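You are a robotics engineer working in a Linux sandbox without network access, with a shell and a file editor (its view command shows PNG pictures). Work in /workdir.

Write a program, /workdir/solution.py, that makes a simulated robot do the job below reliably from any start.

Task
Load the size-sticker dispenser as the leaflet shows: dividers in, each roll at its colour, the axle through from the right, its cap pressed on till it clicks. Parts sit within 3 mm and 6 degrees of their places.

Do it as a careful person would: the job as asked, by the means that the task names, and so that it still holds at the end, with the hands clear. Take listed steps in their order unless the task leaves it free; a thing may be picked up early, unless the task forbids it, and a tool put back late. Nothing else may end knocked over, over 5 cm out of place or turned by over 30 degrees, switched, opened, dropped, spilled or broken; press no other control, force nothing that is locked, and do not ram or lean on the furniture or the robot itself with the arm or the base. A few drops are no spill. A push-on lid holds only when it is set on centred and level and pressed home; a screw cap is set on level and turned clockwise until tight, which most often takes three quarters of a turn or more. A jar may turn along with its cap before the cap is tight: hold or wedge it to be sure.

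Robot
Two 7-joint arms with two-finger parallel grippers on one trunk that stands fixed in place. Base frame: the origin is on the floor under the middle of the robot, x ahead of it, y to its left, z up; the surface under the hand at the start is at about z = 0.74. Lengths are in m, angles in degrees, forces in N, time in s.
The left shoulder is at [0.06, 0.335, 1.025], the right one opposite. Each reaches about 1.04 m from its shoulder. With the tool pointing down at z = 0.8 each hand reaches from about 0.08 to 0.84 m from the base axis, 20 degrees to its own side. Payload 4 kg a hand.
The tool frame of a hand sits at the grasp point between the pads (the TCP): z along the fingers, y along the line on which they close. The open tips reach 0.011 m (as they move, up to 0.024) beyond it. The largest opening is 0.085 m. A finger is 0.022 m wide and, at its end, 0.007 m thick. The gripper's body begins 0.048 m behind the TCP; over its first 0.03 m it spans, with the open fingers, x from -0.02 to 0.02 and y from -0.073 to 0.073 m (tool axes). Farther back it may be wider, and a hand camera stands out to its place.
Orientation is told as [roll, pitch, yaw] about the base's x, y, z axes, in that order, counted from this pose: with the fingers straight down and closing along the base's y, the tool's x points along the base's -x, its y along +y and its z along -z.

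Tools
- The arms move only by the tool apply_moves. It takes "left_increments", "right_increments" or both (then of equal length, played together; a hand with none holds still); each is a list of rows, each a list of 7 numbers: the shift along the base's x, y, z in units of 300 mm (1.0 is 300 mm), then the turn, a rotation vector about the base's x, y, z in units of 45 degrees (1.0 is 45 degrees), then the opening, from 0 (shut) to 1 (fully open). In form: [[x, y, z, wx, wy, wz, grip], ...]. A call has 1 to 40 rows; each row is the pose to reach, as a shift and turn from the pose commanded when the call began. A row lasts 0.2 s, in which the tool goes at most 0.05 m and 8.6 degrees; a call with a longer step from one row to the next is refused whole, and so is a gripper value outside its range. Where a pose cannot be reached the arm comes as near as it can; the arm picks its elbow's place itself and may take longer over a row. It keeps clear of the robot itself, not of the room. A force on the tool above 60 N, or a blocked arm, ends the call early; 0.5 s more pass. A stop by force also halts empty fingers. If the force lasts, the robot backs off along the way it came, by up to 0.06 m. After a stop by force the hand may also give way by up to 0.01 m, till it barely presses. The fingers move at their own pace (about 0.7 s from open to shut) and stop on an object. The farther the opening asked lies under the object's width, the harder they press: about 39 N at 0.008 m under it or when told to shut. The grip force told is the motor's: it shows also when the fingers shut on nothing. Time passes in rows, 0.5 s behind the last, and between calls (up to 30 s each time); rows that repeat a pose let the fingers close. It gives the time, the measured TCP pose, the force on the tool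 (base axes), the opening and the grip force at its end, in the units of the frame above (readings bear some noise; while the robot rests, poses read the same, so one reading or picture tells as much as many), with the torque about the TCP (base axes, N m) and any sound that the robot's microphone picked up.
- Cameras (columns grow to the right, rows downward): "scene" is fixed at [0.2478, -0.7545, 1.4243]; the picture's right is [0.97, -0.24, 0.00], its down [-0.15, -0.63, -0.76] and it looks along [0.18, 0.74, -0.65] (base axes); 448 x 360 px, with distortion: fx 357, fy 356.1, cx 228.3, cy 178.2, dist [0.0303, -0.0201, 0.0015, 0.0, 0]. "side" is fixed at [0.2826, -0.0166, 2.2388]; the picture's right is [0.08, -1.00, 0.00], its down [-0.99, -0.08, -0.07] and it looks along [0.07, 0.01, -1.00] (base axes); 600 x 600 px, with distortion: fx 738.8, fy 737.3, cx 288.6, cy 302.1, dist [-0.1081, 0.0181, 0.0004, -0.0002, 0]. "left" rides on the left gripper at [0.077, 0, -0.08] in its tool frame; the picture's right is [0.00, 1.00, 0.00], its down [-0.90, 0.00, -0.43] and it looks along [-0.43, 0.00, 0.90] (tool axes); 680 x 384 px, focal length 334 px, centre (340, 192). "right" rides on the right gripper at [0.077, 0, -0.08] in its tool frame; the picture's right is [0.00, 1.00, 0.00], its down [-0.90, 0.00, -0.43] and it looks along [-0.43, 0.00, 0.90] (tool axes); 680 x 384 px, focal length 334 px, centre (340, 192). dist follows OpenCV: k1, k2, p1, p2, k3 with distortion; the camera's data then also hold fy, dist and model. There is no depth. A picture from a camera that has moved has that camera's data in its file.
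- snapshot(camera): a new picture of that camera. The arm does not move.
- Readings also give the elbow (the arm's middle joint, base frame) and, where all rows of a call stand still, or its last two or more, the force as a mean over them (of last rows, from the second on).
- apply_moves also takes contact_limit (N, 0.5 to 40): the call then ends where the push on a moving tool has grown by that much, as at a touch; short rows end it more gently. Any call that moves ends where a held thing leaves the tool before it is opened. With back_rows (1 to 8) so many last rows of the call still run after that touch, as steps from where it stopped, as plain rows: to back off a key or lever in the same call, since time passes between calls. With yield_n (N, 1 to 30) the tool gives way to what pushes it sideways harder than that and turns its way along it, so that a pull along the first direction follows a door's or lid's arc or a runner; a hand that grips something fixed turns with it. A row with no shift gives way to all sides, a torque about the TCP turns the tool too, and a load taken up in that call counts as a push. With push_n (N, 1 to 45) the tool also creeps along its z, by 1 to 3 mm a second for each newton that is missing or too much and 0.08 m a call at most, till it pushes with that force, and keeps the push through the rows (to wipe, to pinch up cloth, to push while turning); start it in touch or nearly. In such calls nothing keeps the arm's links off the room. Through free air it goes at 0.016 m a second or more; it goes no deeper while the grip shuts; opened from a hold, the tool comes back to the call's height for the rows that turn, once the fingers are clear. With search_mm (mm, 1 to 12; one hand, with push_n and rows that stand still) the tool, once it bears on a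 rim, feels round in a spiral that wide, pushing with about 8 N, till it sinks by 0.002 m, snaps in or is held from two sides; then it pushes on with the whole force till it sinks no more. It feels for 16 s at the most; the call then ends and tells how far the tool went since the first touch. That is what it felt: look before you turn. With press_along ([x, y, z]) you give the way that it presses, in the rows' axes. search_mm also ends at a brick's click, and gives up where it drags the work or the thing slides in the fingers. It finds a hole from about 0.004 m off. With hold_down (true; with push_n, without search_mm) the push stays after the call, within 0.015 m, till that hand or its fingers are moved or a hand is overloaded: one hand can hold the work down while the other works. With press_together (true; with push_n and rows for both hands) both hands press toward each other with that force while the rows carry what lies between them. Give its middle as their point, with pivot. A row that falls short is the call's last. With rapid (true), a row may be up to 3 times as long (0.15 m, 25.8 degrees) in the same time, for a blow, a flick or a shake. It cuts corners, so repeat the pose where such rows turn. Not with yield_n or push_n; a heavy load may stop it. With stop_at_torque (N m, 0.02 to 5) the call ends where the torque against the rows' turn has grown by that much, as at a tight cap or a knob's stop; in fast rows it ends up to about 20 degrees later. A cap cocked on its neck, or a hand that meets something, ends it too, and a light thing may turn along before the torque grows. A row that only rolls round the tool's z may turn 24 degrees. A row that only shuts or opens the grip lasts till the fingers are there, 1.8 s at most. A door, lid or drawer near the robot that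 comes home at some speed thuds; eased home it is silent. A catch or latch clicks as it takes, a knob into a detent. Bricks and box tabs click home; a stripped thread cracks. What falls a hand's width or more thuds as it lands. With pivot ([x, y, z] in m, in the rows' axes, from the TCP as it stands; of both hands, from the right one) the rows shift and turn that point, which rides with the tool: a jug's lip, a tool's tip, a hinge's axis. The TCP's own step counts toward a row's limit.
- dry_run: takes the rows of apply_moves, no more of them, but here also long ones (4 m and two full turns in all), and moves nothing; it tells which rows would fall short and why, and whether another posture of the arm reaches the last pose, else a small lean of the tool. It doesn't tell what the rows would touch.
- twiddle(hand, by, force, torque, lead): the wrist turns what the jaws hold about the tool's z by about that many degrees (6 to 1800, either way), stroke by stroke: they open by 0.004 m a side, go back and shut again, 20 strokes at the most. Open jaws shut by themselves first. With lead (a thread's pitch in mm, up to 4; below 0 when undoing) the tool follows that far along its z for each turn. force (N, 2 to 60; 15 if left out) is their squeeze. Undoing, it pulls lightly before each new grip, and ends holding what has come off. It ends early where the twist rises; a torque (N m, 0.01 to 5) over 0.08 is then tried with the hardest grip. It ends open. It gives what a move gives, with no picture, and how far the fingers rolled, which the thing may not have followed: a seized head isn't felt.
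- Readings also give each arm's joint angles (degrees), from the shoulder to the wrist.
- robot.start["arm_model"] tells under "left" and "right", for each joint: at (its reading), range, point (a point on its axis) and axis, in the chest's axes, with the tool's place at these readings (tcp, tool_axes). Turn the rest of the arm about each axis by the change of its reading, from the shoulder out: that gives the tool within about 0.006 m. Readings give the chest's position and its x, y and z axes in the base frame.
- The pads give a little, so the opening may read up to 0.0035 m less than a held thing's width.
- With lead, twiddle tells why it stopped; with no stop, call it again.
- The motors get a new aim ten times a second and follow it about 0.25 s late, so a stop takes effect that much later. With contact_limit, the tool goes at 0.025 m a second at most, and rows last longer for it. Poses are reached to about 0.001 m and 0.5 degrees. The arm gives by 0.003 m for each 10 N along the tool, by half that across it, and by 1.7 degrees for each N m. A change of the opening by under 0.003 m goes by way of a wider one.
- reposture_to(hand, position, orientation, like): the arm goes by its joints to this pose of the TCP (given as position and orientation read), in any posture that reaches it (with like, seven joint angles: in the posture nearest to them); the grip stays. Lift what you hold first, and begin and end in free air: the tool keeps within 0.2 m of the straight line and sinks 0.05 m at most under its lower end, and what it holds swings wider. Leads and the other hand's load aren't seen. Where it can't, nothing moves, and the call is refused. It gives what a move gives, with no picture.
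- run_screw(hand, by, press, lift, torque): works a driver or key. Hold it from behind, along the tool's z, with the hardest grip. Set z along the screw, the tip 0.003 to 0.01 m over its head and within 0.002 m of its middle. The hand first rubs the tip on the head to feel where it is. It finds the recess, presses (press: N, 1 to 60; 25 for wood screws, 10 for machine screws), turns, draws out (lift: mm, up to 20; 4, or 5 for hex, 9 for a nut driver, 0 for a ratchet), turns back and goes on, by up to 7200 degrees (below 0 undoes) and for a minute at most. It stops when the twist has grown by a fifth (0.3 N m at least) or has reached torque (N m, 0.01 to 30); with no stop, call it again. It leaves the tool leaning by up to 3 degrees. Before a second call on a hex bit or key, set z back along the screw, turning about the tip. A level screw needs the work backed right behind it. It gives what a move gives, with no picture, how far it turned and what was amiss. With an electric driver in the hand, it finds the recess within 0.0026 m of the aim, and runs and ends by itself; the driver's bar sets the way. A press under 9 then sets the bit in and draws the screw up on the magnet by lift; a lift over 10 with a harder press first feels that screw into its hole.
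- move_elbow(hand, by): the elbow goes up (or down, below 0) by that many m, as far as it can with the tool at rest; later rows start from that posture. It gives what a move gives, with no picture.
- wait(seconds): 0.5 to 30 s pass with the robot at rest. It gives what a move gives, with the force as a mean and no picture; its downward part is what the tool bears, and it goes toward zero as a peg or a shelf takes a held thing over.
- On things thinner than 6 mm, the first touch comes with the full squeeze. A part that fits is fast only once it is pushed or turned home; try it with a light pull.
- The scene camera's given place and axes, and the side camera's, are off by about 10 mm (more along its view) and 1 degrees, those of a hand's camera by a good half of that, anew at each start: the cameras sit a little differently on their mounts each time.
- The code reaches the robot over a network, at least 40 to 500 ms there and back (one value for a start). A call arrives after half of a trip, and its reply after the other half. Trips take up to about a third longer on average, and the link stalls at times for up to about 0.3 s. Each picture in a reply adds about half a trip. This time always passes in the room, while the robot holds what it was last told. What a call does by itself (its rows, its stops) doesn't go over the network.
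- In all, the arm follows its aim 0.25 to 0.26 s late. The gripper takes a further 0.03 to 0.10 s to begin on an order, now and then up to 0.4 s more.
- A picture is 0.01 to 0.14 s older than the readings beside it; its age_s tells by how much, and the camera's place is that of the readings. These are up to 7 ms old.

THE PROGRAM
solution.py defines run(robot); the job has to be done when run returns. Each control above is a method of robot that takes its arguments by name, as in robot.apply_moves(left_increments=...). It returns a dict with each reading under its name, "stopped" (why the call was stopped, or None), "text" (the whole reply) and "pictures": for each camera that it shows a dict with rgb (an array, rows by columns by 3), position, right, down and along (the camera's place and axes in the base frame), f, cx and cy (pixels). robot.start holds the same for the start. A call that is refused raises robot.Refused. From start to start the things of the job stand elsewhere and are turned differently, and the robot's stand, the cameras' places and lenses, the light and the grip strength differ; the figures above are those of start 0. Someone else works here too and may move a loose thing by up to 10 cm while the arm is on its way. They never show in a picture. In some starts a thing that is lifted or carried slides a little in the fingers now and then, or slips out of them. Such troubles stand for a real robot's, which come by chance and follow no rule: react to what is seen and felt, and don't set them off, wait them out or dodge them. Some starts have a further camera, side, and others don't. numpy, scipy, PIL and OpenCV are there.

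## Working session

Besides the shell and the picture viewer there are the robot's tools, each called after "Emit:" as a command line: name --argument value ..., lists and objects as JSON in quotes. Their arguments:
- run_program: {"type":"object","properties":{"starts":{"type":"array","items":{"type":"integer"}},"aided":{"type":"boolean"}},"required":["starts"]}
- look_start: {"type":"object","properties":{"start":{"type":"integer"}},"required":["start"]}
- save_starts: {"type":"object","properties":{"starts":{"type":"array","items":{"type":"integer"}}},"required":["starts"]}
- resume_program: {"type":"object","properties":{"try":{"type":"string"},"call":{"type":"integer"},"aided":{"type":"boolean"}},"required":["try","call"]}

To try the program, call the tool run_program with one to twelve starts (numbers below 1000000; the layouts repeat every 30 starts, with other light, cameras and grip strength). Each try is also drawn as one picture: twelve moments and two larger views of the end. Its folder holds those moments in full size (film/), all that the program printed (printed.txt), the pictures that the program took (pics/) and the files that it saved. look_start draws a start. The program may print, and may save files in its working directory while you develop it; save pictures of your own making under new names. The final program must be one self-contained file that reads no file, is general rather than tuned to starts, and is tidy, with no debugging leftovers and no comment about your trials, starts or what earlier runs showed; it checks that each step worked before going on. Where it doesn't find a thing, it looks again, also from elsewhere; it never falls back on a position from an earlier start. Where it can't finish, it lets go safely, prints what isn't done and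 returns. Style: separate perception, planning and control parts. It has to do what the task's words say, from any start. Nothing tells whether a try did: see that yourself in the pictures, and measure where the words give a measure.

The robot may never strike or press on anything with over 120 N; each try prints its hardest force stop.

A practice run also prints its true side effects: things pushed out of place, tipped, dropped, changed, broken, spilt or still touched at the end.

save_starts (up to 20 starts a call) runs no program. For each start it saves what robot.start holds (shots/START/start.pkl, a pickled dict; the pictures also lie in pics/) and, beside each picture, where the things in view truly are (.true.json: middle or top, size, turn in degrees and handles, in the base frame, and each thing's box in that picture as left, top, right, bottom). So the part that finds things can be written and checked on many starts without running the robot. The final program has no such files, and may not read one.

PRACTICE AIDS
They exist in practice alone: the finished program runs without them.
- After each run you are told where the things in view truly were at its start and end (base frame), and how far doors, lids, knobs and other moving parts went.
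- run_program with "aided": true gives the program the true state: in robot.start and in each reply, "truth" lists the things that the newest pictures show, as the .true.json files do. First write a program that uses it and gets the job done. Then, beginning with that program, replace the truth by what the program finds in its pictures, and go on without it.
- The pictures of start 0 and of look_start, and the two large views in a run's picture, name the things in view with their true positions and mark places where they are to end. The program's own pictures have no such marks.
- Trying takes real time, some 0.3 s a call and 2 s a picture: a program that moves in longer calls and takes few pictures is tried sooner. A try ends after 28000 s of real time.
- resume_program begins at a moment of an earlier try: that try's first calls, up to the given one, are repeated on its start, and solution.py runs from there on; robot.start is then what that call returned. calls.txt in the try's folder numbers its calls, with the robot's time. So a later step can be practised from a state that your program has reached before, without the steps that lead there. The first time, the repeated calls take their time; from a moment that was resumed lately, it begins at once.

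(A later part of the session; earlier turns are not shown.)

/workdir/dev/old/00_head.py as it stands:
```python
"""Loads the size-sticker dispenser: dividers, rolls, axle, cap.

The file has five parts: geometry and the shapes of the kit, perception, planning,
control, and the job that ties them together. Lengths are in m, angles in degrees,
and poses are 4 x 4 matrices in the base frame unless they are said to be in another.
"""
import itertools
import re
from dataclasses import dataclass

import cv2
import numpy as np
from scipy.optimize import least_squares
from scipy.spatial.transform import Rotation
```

View /workdir/tmp/a.png

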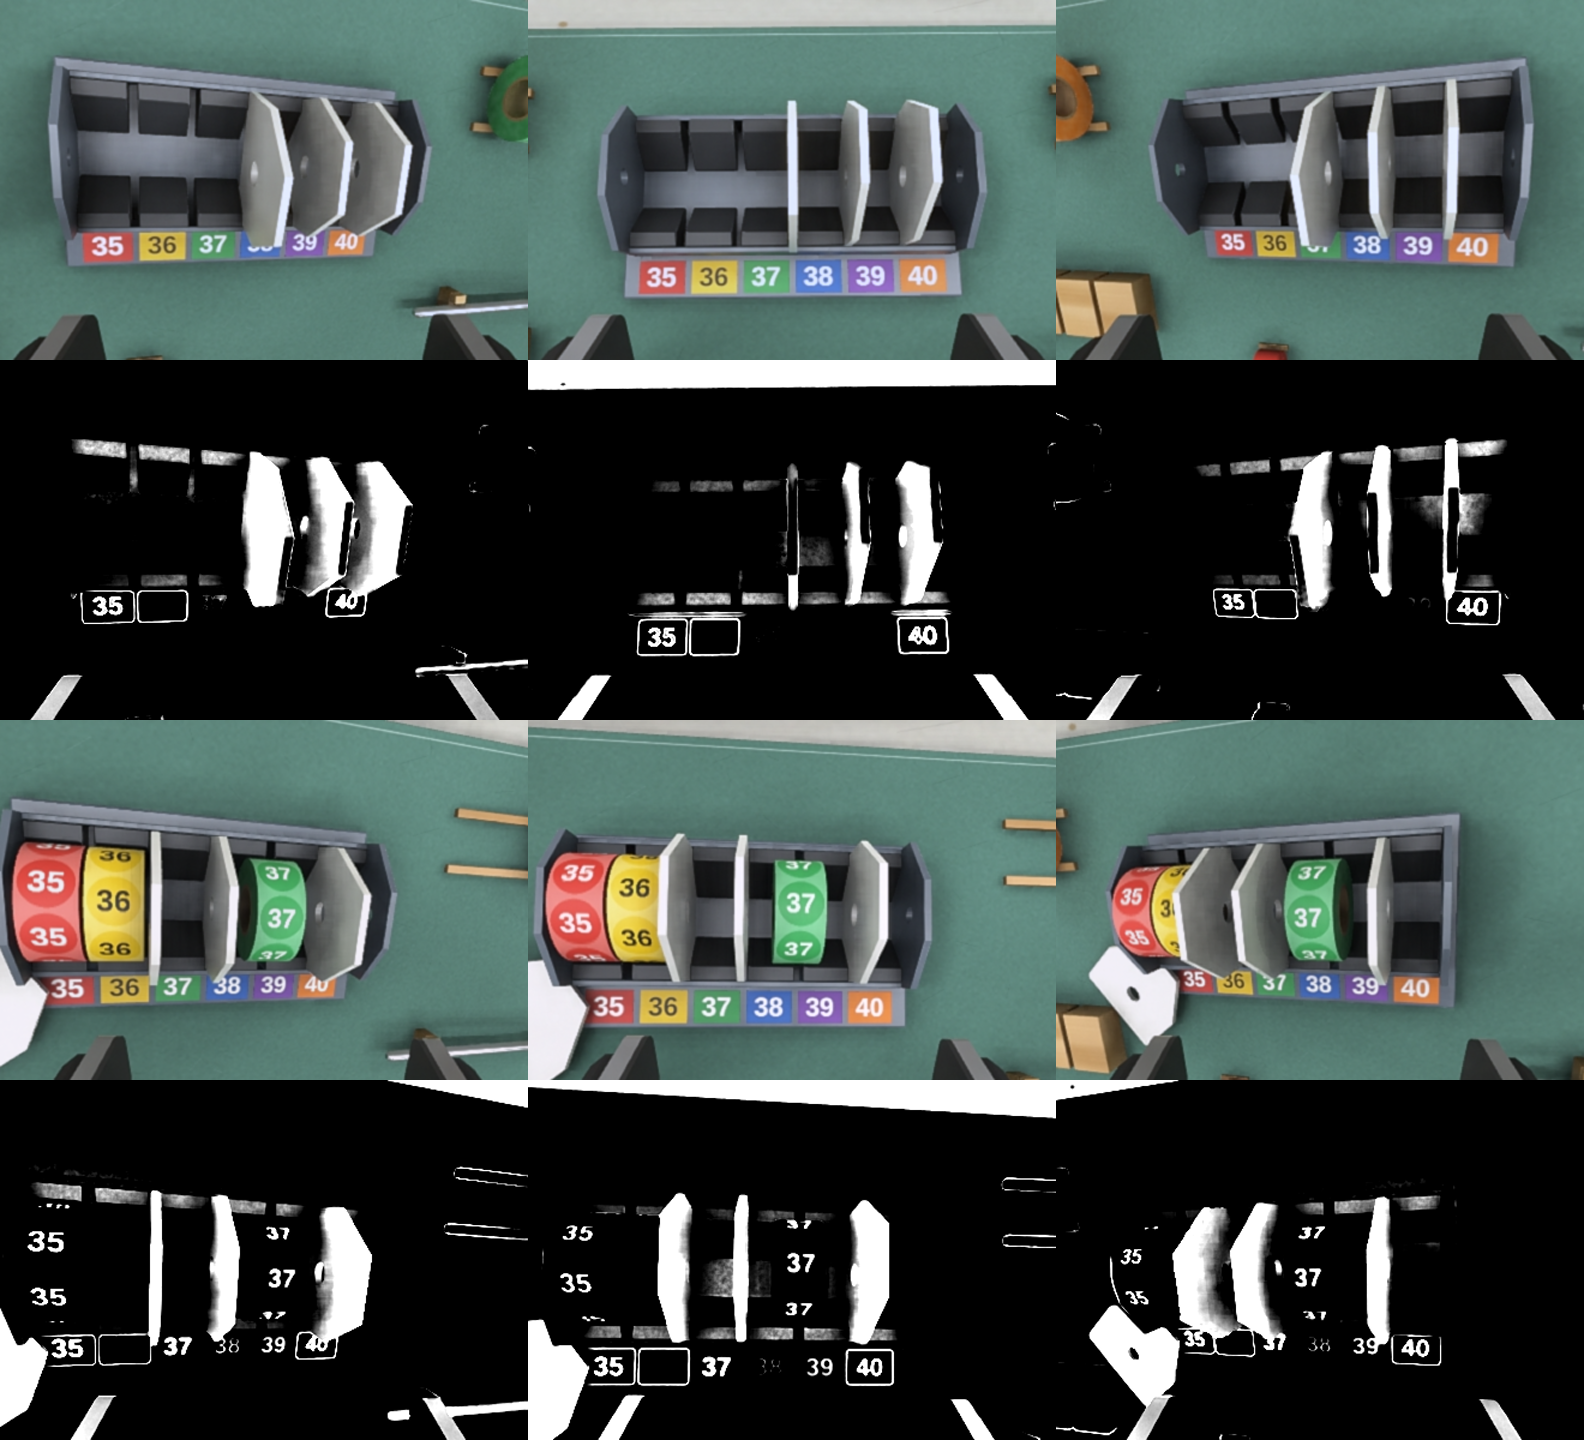

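```bash
cd /workdir && ls -la . dev dev/p && cat dev/p/00_head.py dev/p/10_geometry.py
```

```text
.:
total 52
drwxr-xr-x  8 agent agent  4096 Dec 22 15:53 .
drwxr-xr-x 22 root  root   4096 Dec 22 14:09 ..
drwxr-xr-x  4 agent agent  4096 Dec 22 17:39 dev
drwxr-xr-x  2 agent agent  4096 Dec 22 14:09 pics
drwxr-xr-x 32 agent agent  4096 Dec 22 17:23 runs
drwxr-xr-x 32 agent agent  4096 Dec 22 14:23 shots
-rw-r--r--  1 agent agent 19379 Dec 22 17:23 solution.py
drwxr-xr-x  3 agent agent  4096 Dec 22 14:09 start0
drwxr-xr-x  2 agent agent  4096 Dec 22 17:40 tmp

dev:
total 132
drwxr-xr-x 4 agent agent 4096 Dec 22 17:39 .
drwxr-xr-x 8 agent agent 4096 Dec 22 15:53 ..
-rw-r--r-- 1 agent agent 3299 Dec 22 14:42 aided1.py
-rw-r--r-- 1 agent agent 2512 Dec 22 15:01 aided2.py
-rw-r--r-- 1 agent agent 5593 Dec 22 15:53 aided3.py
-rw-r--r-- 1 agent agent 1669 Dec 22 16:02 anlog.py
-rw-r--r-- 1 agent agent 1102 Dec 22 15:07 ax1.py
-rw-r--r-- 1 agent agent 1075 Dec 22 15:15 ax2.py
-rw-r--r-- 1 agent agent 1607 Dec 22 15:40 ax3.py
-rw-r--r-- 1 agent agent  894 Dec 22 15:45 ax4.py
-rw-r--r-- 1 agent agent 3515 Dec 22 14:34 base.py
-rw-r--r-- 1 agent agent 1403 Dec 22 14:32 cal1.py
-rw-r--r-- 1 agent agent 2319 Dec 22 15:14 cal2.py
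-rw-r--r-- 1 agent agent  729 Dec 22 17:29 col1.py
-rw-r--r-- 1 agent agent 2147 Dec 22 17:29 col2.py
-rw-r--r-- 1 agent agent 6624 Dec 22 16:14 collect.py
-rw-r--r-- 1 agent agent 5095 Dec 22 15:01 ctl.py
-rw-r--r-- 1 agent agent  609 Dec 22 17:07 dl.py
-rw-r--r-- 1 agent agent 1021 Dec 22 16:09 g1.py
-rw-r--r-- 1 agent agent 3268 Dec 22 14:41 geo.py
-rw-r--r-- 1 agent agent 1616 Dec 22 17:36 lib.py
-rw-r--r-- 1 agent agent  757 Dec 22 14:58 noise.py
drwxr-xr-x 2 agent agent 4096 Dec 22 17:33 old
drwxr-xr-x 2 agent agent 4096 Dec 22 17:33 p
-rw-r--r-- 1 agent agent  461 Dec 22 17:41 t.py
-rw-r--r-- 1 agent agent  573 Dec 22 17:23 t2.py
-rw-r--r-- 1 agent agent  304 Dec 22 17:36 t_cal.py
-rw-r--r-- 1 agent agent 2022 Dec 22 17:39 t_d.py
-rw-r--r-- 1 agent agent  839 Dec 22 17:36 t_s.py
-rw-r--r-- 1 agent agent  788 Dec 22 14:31 view.py

dev/p:
total 56
drwxr-xr-x 2 agent agent  4096 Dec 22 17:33 .
drwxr-xr-x 4 agent agent  4096 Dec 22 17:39 ..
-rw-r--r-- 1 agent agent   520 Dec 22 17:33 00_head.py
-rw-r--r-- 1 agent agent  9732 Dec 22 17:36 10_geometry.py
-rw-r--r-- 1 agent agent 17958 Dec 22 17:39 20_perception.py
-rw-r--r-- 1 agent agent  3890 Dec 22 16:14 30_planning.py
-rw-r--r-- 1 agent agent  7023 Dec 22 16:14 40_control.py
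"""Loads the size-sticker dispenser: dividers, rolls, axle, cap.

The file goes from geometry and the shapes of the kit through perception, planning and
control to the job that ties them together. Lengths are in m and angles in degrees.
Poses are 4 x 4 matrices, in the base frame unless they are said to be in another.
"""
import functools
import itertools
import re
from dataclasses import dataclass

import cv2
import numpy as np
from scipy.optimize import least_squares
from scipy.spatial.transform import Rotation

# ----------------------------------------------------------------------------------------
# Geometry
# ----------------------------------------------------------------------------------------

MM = 0.001
X, Y, Z = np.eye(3)
TOOL_DOWN = np.diag([-1.0, 1.0, -1.0])
norm, inverse = np.linalg.norm, np.linalg.inv


def unit(vectors):
    vectors = np.asarray(vectors, float)
    return vectors / np.maximum(norm(vectors, axis=-1, keepdims=True), 1e-12)


def turn(vector):
    """Rotation matrix of a rotation vector in degrees."""
    return Rotation.from_rotvec(np.radians(vector)).as_matrix()


def turn_vector(rotation):
    return np.degrees(Rotation.from_matrix(rotation).as_rotvec())


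def angle(a, b):
    return np.degrees(np.arccos(np.clip(unit(a) @ unit(b), -1, 1)))


def shortest_turn(a, b):
    """Rotation vector that takes direction a to direction b."""
    return unit(np.cross(a, b)) * angle(a, b)


def frame(position=(0, 0, 0), rotation=np.eye(3)):
    pose = np.eye(4)
    pose[:3, :3], pose[:3, 3] = rotation, position
    return pose


def shifted(pose, shift):
    return frame(pose[:3, 3] + shift, pose[:3, :3])


def swung(pose, vector, pivot):
    """The pose turned by a rotation vector about a point."""
    rotation = turn(vector)
    return frame(pivot + rotation @ (pose[:3, 3] - pivot), rotation @ pose[:3, :3])


def place(pose, points):
    return np.asarray(points) @ pose[:3, :3].T + pose[:3, 3]


def distance(a, b):
    return norm(a[:3, 3] - b[:3, 3])


def turn_between(a, b):
    return norm(turn_vector(a[:3, :3] @ b[:3, :3].T))


def attitude(yaw, lean=(0, 0, 0)):
    """Axes of a tool that points down, is turned by yaw and then leaned."""
    return turn(lean) @ turn(yaw * Z) @ TOOL_DOWN


def yaw_and_lean(tool):
    lean = shortest_turn(-Z, tool[:3, 2])
    closing = turn(-lean) @ tool[:3, 1]
    return np.degrees(np.arctan2(-closing[0], closing[1])), lean


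def upright(axis):
    """Axes with y along the given axis and z as near to up as can be."""
    y = unit(axis)
    x = unit(np.cross(y, Z)) if abs(y[2]) < 0.9999 else X
    return np.column_stack([x, y, np.cross(x, y)])


class Prism:
    """A convex outline in x and z (counter-clockwise, mm), drawn out along y."""

    def __init__(self, outline, y_from, y_to):
        outline = np.array(outline, float) * MM
        self.rings = [np.insert(outline, 1, y * MM, axis=1) for y in sorted((y_from, y_to))]
        self.corners = np.vstack(self.rings)
        self.middle = self.corners.mean(axis=0)
        self.radius = norm(self.corners - self.middle, axis=1).max()
        sides = np.roll(self.rings[0], -1, axis=0) - self.rings[0]
        self.normals = np.vstack([unit(np.cross(Y, sides)), -Y, Y])
        self.offsets = (self.corners @ self.normals.T).max(axis=0)

    @classmethod
    def cylinder(cls, radius, y_from, y_to, sides):
        around = np.arange(sides) * 2 * np.pi / sides
        return cls(radius * np.c_[np.cos(around), np.sin(around)], y_from, y_to)

    @classmethod
    def box(cls, xs, ys, zs):
        return cls([(xs[0], zs[0]), (xs[1], zs[0]), (xs[1], zs[1]), (xs[0], zs[1])], *ys)

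    def edges(self):
        """Each edge as its two ends and the normals of the two faces that meet there."""
        count = len(self.rings[0])
        for i in range(count):
            yield self.rings[0][i], self.rings[1][i], self.normals[i], self.normals[(i - 1) % count]
            for ring, end in zip(self.rings, (-Y, Y)):
                yield ring[i], ring[(i + 1) % count], self.normals[i], end

    def heights(self, points):
        """How far the points lie outside each face."""
        return points @ self.normals.T - self.offsets


class Shape:
    """A rigid body made of prisms, with points spread along all its edges."""

    def __init__(self, *prisms, spacing=6 * MM, creased=False):
        self.prisms, self.creased = prisms, creased
        self.corners = np.vstack([prism.corners for prism in prisms])
        rows = []
        for prism in prisms:
            for start, end, first, second in prism.edges():
                count = int(np.ceil(norm(end - start) / spacing - 0.1))
                for share in (np.arange(count) + 0.5) / max(count, 1):
                    rows.append((start + share * (end - start), (end - start) / count,
                                 first, second, prism.middle))
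        self.points, self.spans, self.first_face, self.second_face, self.middles = (
            np.array(column) for column in zip(*rows))

    def faces_seen(self, eyes):
        """For each eye (in the shape's frame) and edge point, how many of its faces show."""
        return sum((eyes @ faces.T > (faces * self.points).sum(axis=1)).astype(np.int8)
                   for faces in (self.first_face, self.second_face))


@dataclass(eq=False)
class Thing:
    shape: Shape
    pose: np.ndarray
    colour: str = None

    def at(self, pose):
        return Thing(self.shape, pose, self.colour)

    @property
    def centre(self):
        return place(self.pose, self.shape.corners.mean(axis=0))


def clearance(points, things, enough=30 * MM):
    """Least distance from the points to the things, up to enough; below 0 inside one."""
    least = enough
    low, high = points.min(axis=0), points.max(axis=0)
    for thing in things:
        corners = place(thing.pose, thing.shape.corners)
        if (corners.min(axis=0) > high + enough).any() or (corners.max(axis=0) < low - enough).any():
            continue
        local = place(inverse(thing.pose), points)
        for prism in thing.shape.prisms:
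            near = ((local - prism.middle) ** 2).sum(axis=1) < (prism.radius + enough) ** 2
            if near.any():
                least = min(least, prism.heights(local[near]).max(axis=1).min())
    return least


def hidden(points, eye, things, margin=0.7 * MM):
    """Which points lie in or behind one of the things, seen from eye."""
    result = np.zeros(len(points), bool)
    for thing in things:
        to_local = inverse(thing.pose)
        for prism in thing.shape.prisms:
            start = prism.heights(place(to_local, eye)) - margin
            fall = start - prism.heights(place(to_local, points)) + margin + 1e-12
            enters = np.where(fall > 0, start / fall, 0).max(axis=1)
            result |= enters < np.where(fall < 0, start / fall, 1).min(axis=1)
    return result


# ----------------------------------------------------------------------------------------
# The kit and the robot
#
# Each part's frame has y along the axle's line and z up when the part is in its place.
# The dispenser's frame lies in the middle of that line, with the labels towards -x.
# ----------------------------------------------------------------------------------------

DIVIDER = Shape(Prism([(-38, -30), (38, -30), (38, 14), (16, 48), (-16, 48), (-38, 14)], -2, 2),
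                creased=True)
ROLL = Shape(Prism.cylinder(28, -12.5, 12.5, sides=32))
CAP = Shape(Prism.cylinder(11, -10, 10, sides=24), spacing=3 * MM)      # its bore opens to -y
AXLE = Shape(Prism.cylinder(11, -20, 0, sides=24), Prism.cylinder(4, 0, 210, sides=16))

END_PLATE = [(-42, -30), (42, -30), (42, 2), (16, 22), (-16, 22), (-42, 2)]
DISPENSER = Shape(
    Prism.box((-68, 50), (-104, 104), (-38, -31)),
    Prism(END_PLATE, -98, -94),
    Prism(END_PLATE, 94, 98),
    Prism([(12, -30), (42, -30), (42, -10), (30, -10), (12, -28)], -94, 94),
    Prism([(-42, -30), (-12, -30), (-12, -28), (-30, -10), (-42, -10)], -94, 94))
AXLE_HEIGHT = 38 * MM                   # of the axle's line over the board
AXLE_LENGTH = 210 * MM                  # from the knob to the tip
HALF_SPAN = 98 * MM                     # from the dispenser's middle to an end plate's outside
PITCH = 32 * MM
SLOTS = np.arange(-2, 3) * PITCH
BAYS = np.arange(2.5, -3, -1) * PITCH   # from the left, as the leaflet fills them
LABELS = Shape(*(Prism.box((-65, -45), (y - 14, y + 14), (-30.21, -30.2)) for y in BAYS / MM),
               spacing=4 * MM)
LABEL_CENTRES = np.array([prism.middle for prism in LABELS.prisms])

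# What holds each part at first, in that part's frame.
RACK = Shape(Prism.box((-25, 25), (-39, 39), (-30, -10)))
RAILS = Shape(*(Prism.box(xs, (-35, 35), (-28, -21)) for xs in ((-22, -16), (16, 22))))
AXLE_RESTS = Shape(*(Prism.box((-11, 11), ys, (-18, 0)) for ys in ((22, 38), (162, 178))))
CAP_RAILS = Shape(Prism.box((-12, 12), (-11, 11), (-11, -8)))

FULL_OPENING = 85 * MM
UPPER_ARM, FOREARM, WRIST_LENGTH = 0.4208, 0.3143, 0.3095
SHOULDERS = {"left": np.array([0.06, 0.335, 1.025]), "right": np.array([0.06, -0.335, 1.025])}


def finger_reach(opening):
    """How far the finger tips stand out beyond the TCP."""
    return np.sqrt(0.05715 ** 2 - (opening / 2 - 0.0055) ** 2) - 0.0330


@functools.cache
def fingers(opening):
    """The two fingers with their links, in the tool's frame."""
    half, tip = opening / 2 / MM, finger_reach(opening) / MM
    sections = [(11, half, half + 7, tip - 6, tip),
                (11, half, half + 12, tip - 42, tip - 6),
                (14, half, half + 31, tip - 55, tip - 42),
                (19, 0, 63 + half / 4, -90, tip - 60)]
    return Shape(*(Prism.box((-width, width), (side * inner, side * outer), (back, front))
                   for width, inner, outer, back, front in sections for side in (-1, 1)),
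                 spacing=3 * MM)


# The gripper's body, the hand's camera and the wrist, in the tool's frame.
HAND_BODY = Shape(*(Prism.box(*box) for box in [
    ((-20, 20), (-42, 42), (-100, -48)), ((-37, 37), (-37, 37), (-220, -100)),
    ((63, 97), (-16, 16), (-113, -83)), ((-55, -30), (-25, 25), (-119, -84)),
    ((35, 80), (-50, 50), (-167, -137)), ((-45, 45), (-45, 45), (-350, -220))]), spacing=10 * MM)
```

```bash
cd /workdir && cat dev/p/20_perception.py
```

```text
# ----------------------------------------------------------------------------------------
# Perception
# ----------------------------------------------------------------------------------------

BOARD_RGB = np.array([0.35, 0.50, 0.46], np.float32)
HUES = {"red": 2, "orange": 29, "yellow": 50, "green": 137, "blue": 217, "purple": 269}
SHADING = {"white": 0.0, "grey": 0.85}      # share of a change in brightness that is no edge


def ramp(values, zero, one):
    return np.clip((values - zero) / (one - zero), 0, 1)


def sample(image, pixels):
    """The image's values at the pixels, and 0 outside it."""
    flat = pixels.reshape(-1, 2).astype(np.float32)
    rows = np.pad(flat, ((0, -len(flat) % 256 + 256), (0, 0))).reshape(-1, 256, 2)
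    values = cv2.remap(image, rows, None, cv2.INTER_LINEAR).reshape(-1, *image.shape[2:])
    return values[:len(flat)].reshape(*pixels.shape[:-1], *image.shape[2:])


def likeness(rgb, colour):
    """From 0 to 1, how well each pixel fits a colour of the kit."""
    hue, saturation, value = cv2.split(cv2.cvtColor(rgb, cv2.COLOR_RGB2HSV))
    if colour == "board":
        return ramp(abs(hue - 166), 20, 13) * ramp(abs(saturation - 0.33), 0.16, 0.11)
    if colour == "white":
        bluish = (rgb[..., 2] - rgb[..., 0]) / np.maximum(value, 0.01)
        return ramp(saturation, 0.27, 0.2) * ramp(value, 0.3, 0.42) * ramp(bluish, 0.11, 0.06)
    if colour == "grey":
        return ramp(saturation, 0.25, 0.17)
    if colour == "vivid":
        return ramp(saturation, 0.2, 0.35) * ramp(abs(hue - 166), 10, 20) * ramp(value, 0.3, 0.4)
    off = abs((hue - HUES[colour] + 180) % 360 - 180)
    least = 0.4 if colour == "orange" else 0.22             # the wood is a pale orange
    return ramp(off, 12, 8) * ramp(saturation, least, least + 0.1) * ramp(value, 0.1, 0.2)


class Camera:
    """How a camera sits on its hand: as it is told, and the error that calibration finds."""

    def __init__(self, picture, tool):
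        axes = np.column_stack([picture[name] for name in ("right", "down", "along")])
        self.told = inverse(tool) @ frame(picture["position"], Rotation.from_matrix(axes).as_matrix())
        self.set_error(np.zeros(6))

    def set_error(self, error):
        self.error, self.mount = error, self.told @ frame(error[:3], turn(error[3:]))


class View:
    """A picture of a hand's camera, white-balanced on the board."""

    def __init__(self, picture, camera, tool, opening):
        self.camera, self.tool, self.likenesses = camera, tool, {}
        self.focal = picture["f"]
        self.principal = np.array([picture["cx"], picture["cy"]]) - 0.5
        rgb = cv2.GaussianBlur(picture["rgb"].astype(np.float32) / 255, (0, 0), 0.6)
        hue, saturation, value = cv2.split(cv2.cvtColor(rgb, cv2.COLOR_RGB2HSV))
        greenish = (abs(hue - 160) < 35) & (saturation > 0.15) & (value > 0.15)
        self.rgb = rgb * (BOARD_RGB / np.median(rgb[greenish], axis=0) if greenish.any() else 1)
        self.unblocked = 1 - self.silhouette([Thing(fingers(round(opening, 3)), tool)], grow=4)

    @property
    def pose(self):
        return self.tool @ self.camera.mount

    @property
    def eye(self):
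        return self.pose[:3, 3]

    def project(self, points):
        local = place(inverse(self.pose), points)
        return self.principal + self.focal * local[..., :2] / np.maximum(local[..., 2:], 5 * MM)

    def on_level(self, pixels, height):
        """Where the pixels' rays meet that height."""
        rays = np.c_[(pixels - self.principal) / self.focal, np.ones(len(pixels))] @ self.pose[:3, :3].T
        return self.eye + rays * ((height - self.eye[2]) / np.minimum(rays[:, 2], -0.05))[:, None]

    def shows(self, points):
        return sample(self.unblocked, self.project(points)) > 0.99

    def silhouette(self, things, grow=0):
        mask = np.zeros(self.rgb.shape[:2], np.uint8)
        for thing in things:
            for prism in thing.shape.prisms:
                pixels = self.project(place(thing.pose, prism.corners))
                cv2.fillConvexPoly(mask, cv2.convexHull(np.round(pixels).astype(np.int32)), 1)
        return cv2.dilate(mask, np.ones((2 * grow + 1,) * 2, np.uint8)).astype(np.float32)

    def likeness(self, colour):
        if colour not in self.likenesses:
            self.likenesses[colour] = likeness(self.rgb, colour)
        return self.likenesses[colour]

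    def outline(self, thing, others):
        """Indices of the thing's edge points that show in this picture."""
        shape = thing.shape
        faces = shape.faces_seen(place(inverse(thing.pose), self.eye))
        index = np.flatnonzero(faces >= 1 if shape.creased else faces == 1)
        index = index[self.shows(place(thing.pose, shape.points[index]))]
        return index[~hidden(place(thing.pose, shape.points[index]), self.eye, others)]

    def edges(self, thing, index, reach):
        """The picture's strongest edge within reach (px) of each of those edge points.

        Gives the pixels, the normals, which point into the thing, and whether one was found.
        """
        shape = thing.shape
        pixels, ahead, middles = (self.project(place(thing.pose, points[index])) for points in
                                  (shape.points, shape.points + shape.spans, shape.middles))
        along = unit(ahead - pixels)
        normals = along[:, ::-1] * (1, -1)
        normals *= np.where(((middles - pixels) * normals).sum(axis=1) < 0, -1, 1)[:, None]
        steps = np.arange(-reach - 1, reach + 1.01, 0.5)
        line = pixels[:, None] + steps[:, None] * normals[:, None]
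        profile = sum(sample(self.rgb, line + side * along[:, None]) for side in (-1, 0, 1)) / 3
        profile -= SHADING.get(thing.colour, 0.4) * profile.mean(axis=2, keepdims=True)
        slope, steps = norm(profile[:, 2:] - profile[:, :-2], axis=2), steps[1:-1]
        inside, outside = (sample(self.likeness(thing.colour), line[:, 1:-1] + side * normals[:, None])
                           for side in (1.5, -1.5))
        odds = (0.1 + inside * (1 - 0.7 * outside)) * np.exp(-0.5 * (steps / reach) ** 2)
        best = np.argmax(np.sqrt(slope) * odds, axis=1)
        for _ in range(2):
            best = np.clip(best, 1, len(steps) - 2)
            best += np.argmax([slope[np.arange(len(best)), best + side] for side in (-1, 0, 1)], axis=0) - 1
        best = np.clip(best, 1, len(steps) - 2)
        before, peak, after = (slope[np.arange(len(best)), best + side] for side in (-1, 0, 1))
        found = (peak > 0.015) & (peak > 0.97 * np.maximum(before, after))
        found &= norm(ahead - pixels, axis=1) > 1
        nudge = np.clip((before - after) / np.minimum(before - 2 * peak + after, -1e-6) / 2, -1, 1)
        return pixels + (steps[best] + nudge / 2)[:, None] * normals, normals, found


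FREE = np.array([3 * MM] * 3 + [5.0] * 3)           # how far a fit may shift and turn a thing
LEVEL = FREE * (1, 1, 1, 1e-4, 1e-4, 1)
SLIDING = LEVEL * (1, 1, 1e-4, 1, 1, 1)
MOUNT_PLAY = np.array([5 * MM] * 3 + [0.6] * 3)


def adjust(thing, matches, freedom, cameras=()):
    """Moves the thing, and the given cameras, till its points meet their pixels.

    Each match is a view, points in the thing's frame, their pixels and the picture
    directions along which a miss counts.
    """
    def moved(steps):
        for camera, values in zip(cameras, steps[6:].reshape(-1, 6)):
            camera.set_error(values * MOUNT_PLAY)
        change = steps[:6] * freedom
        return shifted(swung(thing.pose, change[3:], thing.centre), change[:3])

    def misses(steps):
        pose = moved(steps)
        return np.concatenate([((view.project(place(pose, points)) - pixels) * ways).sum(axis=1)
                               for view, points, pixels, ways in matches] + [0.3 * steps])

    start = np.concatenate([np.zeros(6)] + [camera.error / MOUNT_PLAY for camera in cameras])
    fit = least_squares(misses, start, loss="soft_l1", f_scale=0.3, max_nfev=25, xtol=1e-4)
    return thing.at(moved(fit.x))


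def refine(thing, views, others, freedom=FREE, cameras=(), reaches=(4, 3, 2, 1.5)):
    """Fits a thing that is roughly placed to the edges in the views."""
    for reach in reaches:
        matches = []
        for view in views:
            index = view.outline(thing, others)
            pixels, normals, found = view.edges(thing, index, reach)
            matches.append((view, thing.shape.points[index[found]], pixels[found], normals[found]))
        thing = adjust(thing, matches, freedom, cameras)
    return thing


def support(thing, views, others):
    """The share of the thing's visible outline that the views bear out, from 0 to 1."""
    met, expected = 0, 10
    for view in views:
        index = view.outline(thing, others)
        pixels, normals, found = view.edges(thing, index, 2)
        found &= norm(pixels - view.project(place(thing.pose, thing.shape.points[index])), axis=1) < 1.2
        met += (found * sample(view.likeness(thing.colour), pixels + 2 * normals)).sum()
        expected += len(index)
    return float(met / expected)


def label_spots(view, height):
    """Patches of a label's size and colour, each as its colour, pixel and place."""
    spots = []
    for colour in HUES:
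        mask = (view.likeness(colour) * view.unblocked > 0.5).astype(np.uint8)
        for contour in cv2.findContours(mask, cv2.RETR_EXTERNAL, cv2.CHAIN_APPROX_NONE)[0]:
            rim = view.on_level(contour[:, 0].astype(float), height)[:, :2] / MM
            middle, sides, _ = cv2.minAreaRect(rim.astype(np.float32))
            if 14 < min(sides) < 24 and 22 < max(sides) < 32:
                spot = np.append(np.array(middle) * MM, height)
                spots.append((colour, view.project(spot), spot))
    return spots


def find_labels(view, height, colours=None):
    """The dispenser's rough pose from its row of labels, and the spot seen for each bay.

    Without the colours' order all six labels must show; with it, three will do.
    """
    spots, best = label_spots(view, height), None
    for first, last in itertools.permutations(spots, 2):
        bays = [colours.index(spot[0]) for spot in (first, last)] if colours else [0, 5]
        gap = first[2] - last[2]
        if bays[0] >= bays[1] or gap[1] < 0 or abs(norm(gap) / PITCH / np.diff(bays) - 1) > 0.1:
            continue
        axes = upright(gap)
        pose = frame((first[2] + last[2]) / 2 - axes @ LABEL_CENTRES[bays].mean(axis=0), axes)
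        seen = {bay: spot for bay, centre in enumerate(place(pose, LABEL_CENTRES)) for spot in spots
                if norm(spot[2] - centre) < 5 * MM and (not colours or spot[0] == colours[bay])}
        if len({spot[0] for spot in seen.values()}) >= (3 if colours else 6):
            best = max(best or (pose, seen), (pose, seen), key=lambda found: len(found[1]))
    return best


def calibrate(pose, views, colours, cameras):
    """Finds the dispenser's pose together with how each camera really sits on its hand."""
    matches = []
    for view in views:
        found = find_labels(view, place(pose, LABEL_CENTRES)[0, 2], colours)
        for bay, spot in (found[1] if found else {}).items():
            matches.append((view, LABEL_CENTRES[[bay, bay]], spot[1], np.eye(2) / 3))
    labels = adjust(Thing(LABELS, pose, "vivid"), matches, LEVEL * (5, 5, 5, 1, 1, 1), cameras)
    return refine(labels, views, [], LEVEL, cameras, reaches=(3, 2, 1.5, 1.5))


class Search:
    """Looks for a part of known shape and colour in any pose, by its outline in several views."""

    def __init__(self, part, views, floor, others):
        self.part, self.views, self.floor = part, views, floor
        self.middle = part.shape.corners.mean(axis=0)
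        self.random = np.random.default_rng(0)
        self.evidence = []
        for view in views:
            telling = view.unblocked * (1 - view.silhouette(others, grow=1))
            if part.colour not in HUES:
                telling *= self.board_area(view)
            self.evidence.append((2 * view.likeness(part.colour) - 1) * telling)

    @staticmethod
    def board_area(view):
        """Pale parts can be told only against the board, not against the table."""
        board = cv2.erode((view.likeness("board") > 0.8).astype(np.uint8), np.ones((5, 5), np.uint8))
        if board.any():
            cv2.fillConvexPoly(board, cv2.convexHull(cv2.findNonZero(board)), 1)
        return board

    def likely_centres(self, count):
        """Points drawn where many views show the part's colour."""
        points = [np.zeros((0, 3))]
        blurred = [cv2.GaussianBlur(evidence, (0, 0), 1.5) for evidence in self.evidence]
        for view, evidence in zip(self.views, blurred):
            pixels = np.argwhere(evidence > 0.3)[:, ::-1]
            if len(pixels):
                heights = self.floor + self.random.exponential(0.035, 4 * count) - 5 * MM
                points.append(view.on_level(self.random.choice(pixels, 4 * count), heights))
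        points = np.vstack(points)
        if not len(points):
            return points
        votes = sum(sample(evidence, view.project(points)) for view, evidence in zip(self.views, blurred))
        odds = np.exp(votes.astype(float))
        return self.random.choice(points, count, p=odds / odds.sum())

    def scores(self, rotations, centres, blur):
        """How well each pose fills its outline with the colour and leaves it outside."""
        shape, total = self.part.shape, np.zeros(len(centres))
        origins = centres - rotations @ self.middle
        triples = np.stack([shape.points, shape.points + shape.spans, shape.middles], axis=1)
        for view, evidence in zip(self.views, self.evidence):
            evidence = cv2.GaussianBlur(evidence, (0, 0), blur)
            shown = np.flatnonzero(view.shows(centres))
            eyes = np.einsum("nij,ni->nj", rotations[shown], view.eye - origins[shown])
            which, index = np.nonzero(shape.faces_seen(eyes) == 1)
            which = shown[which]
            placed = triples[index] @ rotations[which].transpose(0, 2, 1) + origins[which, None]
            pixels, ahead, middles = view.project(placed).transpose(1, 0, 2)
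            lengths, inward = norm(ahead - pixels, axis=1), middles - pixels
            across = unit(ahead - pixels)[:, ::-1] * (1, -1)
            across *= (blur + 1) * np.sign((across * inward).sum(axis=1))[:, None]
            fit = (sample(evidence, pixels + across) - 0.6 * sample(evidence, pixels - across)
                   + 0.4 * sample(evidence, pixels + 0.4 * inward))
            total += (np.bincount(which, fit * lengths, len(centres))
                      / (np.bincount(which, lengths, len(centres)) + 1))
        return total

    def climb(self, rotations, centres, resting, effort):
        """The best poses after random steps from these, in which the worst drop out."""
        def scored(rotations, centres, blur):
            corners = self.part.shape.corners - self.middle
            lowest = self.floor - (rotations[:, 2] @ corners.T).min(axis=1)
            centres[:, 2] = lowest if resting else np.maximum(centres[:, 2], lowest - 10 * MM)
            return self.scores(rotations, centres, blur)

        scores = scored(rotations, centres, 3)
        spread = np.array([10 * MM] * 3 + [0 if resting else 20] * 2 + [20])
        for count, step in zip(np.geomspace(5 * effort, 3, effort).astype(int), np.geomspace(1, 0.06, effort)):
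            keep, tries = np.argsort(-scores)[:count], 25 * effort // count + 1
            sizes = step * self.random.uniform(0.2, 1.3, (count, tries, 1)) * (np.arange(tries) > 0)[:, None]
            moves = (self.random.normal(size=(count, tries, 6)) * sizes * spread).reshape(-1, 6)
            rotations = turn(moves[:, 3:]) @ np.repeat(rotations[keep], tries, axis=0)
            centres = np.repeat(centres[keep], tries, axis=0) + moves[:, :3]
            scores = scored(rotations, centres, 0.7 + 2.3 * step).reshape(count, tries)
            best = np.arange(count) * tries + scores.argmax(axis=1)
            rotations, centres, scores = rotations[best], centres[best], scores.max(axis=1)
        return [self.part.at(frame(centre - rotation @ self.middle, rotation))
                for rotation, centre in zip(rotations, centres)]

    def resting(self, tipped):
        """Candidates that rest on the board, as in the dispenser or tipped onto a face."""
        centres = self.likely_centres(1000)
        if not len(centres):
            return []
        rotations = turn(Z * self.random.uniform(0, 360, (len(centres), 1))) @ turn(90 * tipped * X)
        return self.climb(rotations, centres, resting=True, effort=12)

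    def tumbled(self):
        """Candidates that lean on something or lie on top of it."""
        centres = self.likely_centres(4000)
        if not len(centres):
            return []
        rotations = Rotation.random(len(centres), random_state=self.random).as_matrix()
        return self.climb(rotations, centres, resting=False, effort=26)


SURE, DOUBTFUL = 0.6, 0.4               # support with which a fit is taken at once, or at all


def locate(part, views, floor, parts, fixtures):
    """The part as the views show it and that fit's support; a pose it has is tried first."""
    others = parts + fixtures
    search = functools.cache(lambda: Search(part, views, floor, parts))
    stages = [lambda: [] if part.pose is None else [part],
              lambda: search().resting(False) + ([] if part.shape is AXLE else search().resting(True)),
              lambda: search().tumbled()]
    best, best_support = None, DOUBTFUL
    for stage in stages:
        fits = [refine(candidate, views, others) for candidate in stage()]
        for fit in fits:
            value = support(fit, views, others)
            if value > best_support:
                best, best_support = fit, value
        if best_support > SURE:
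            break
    return best, best_support
```

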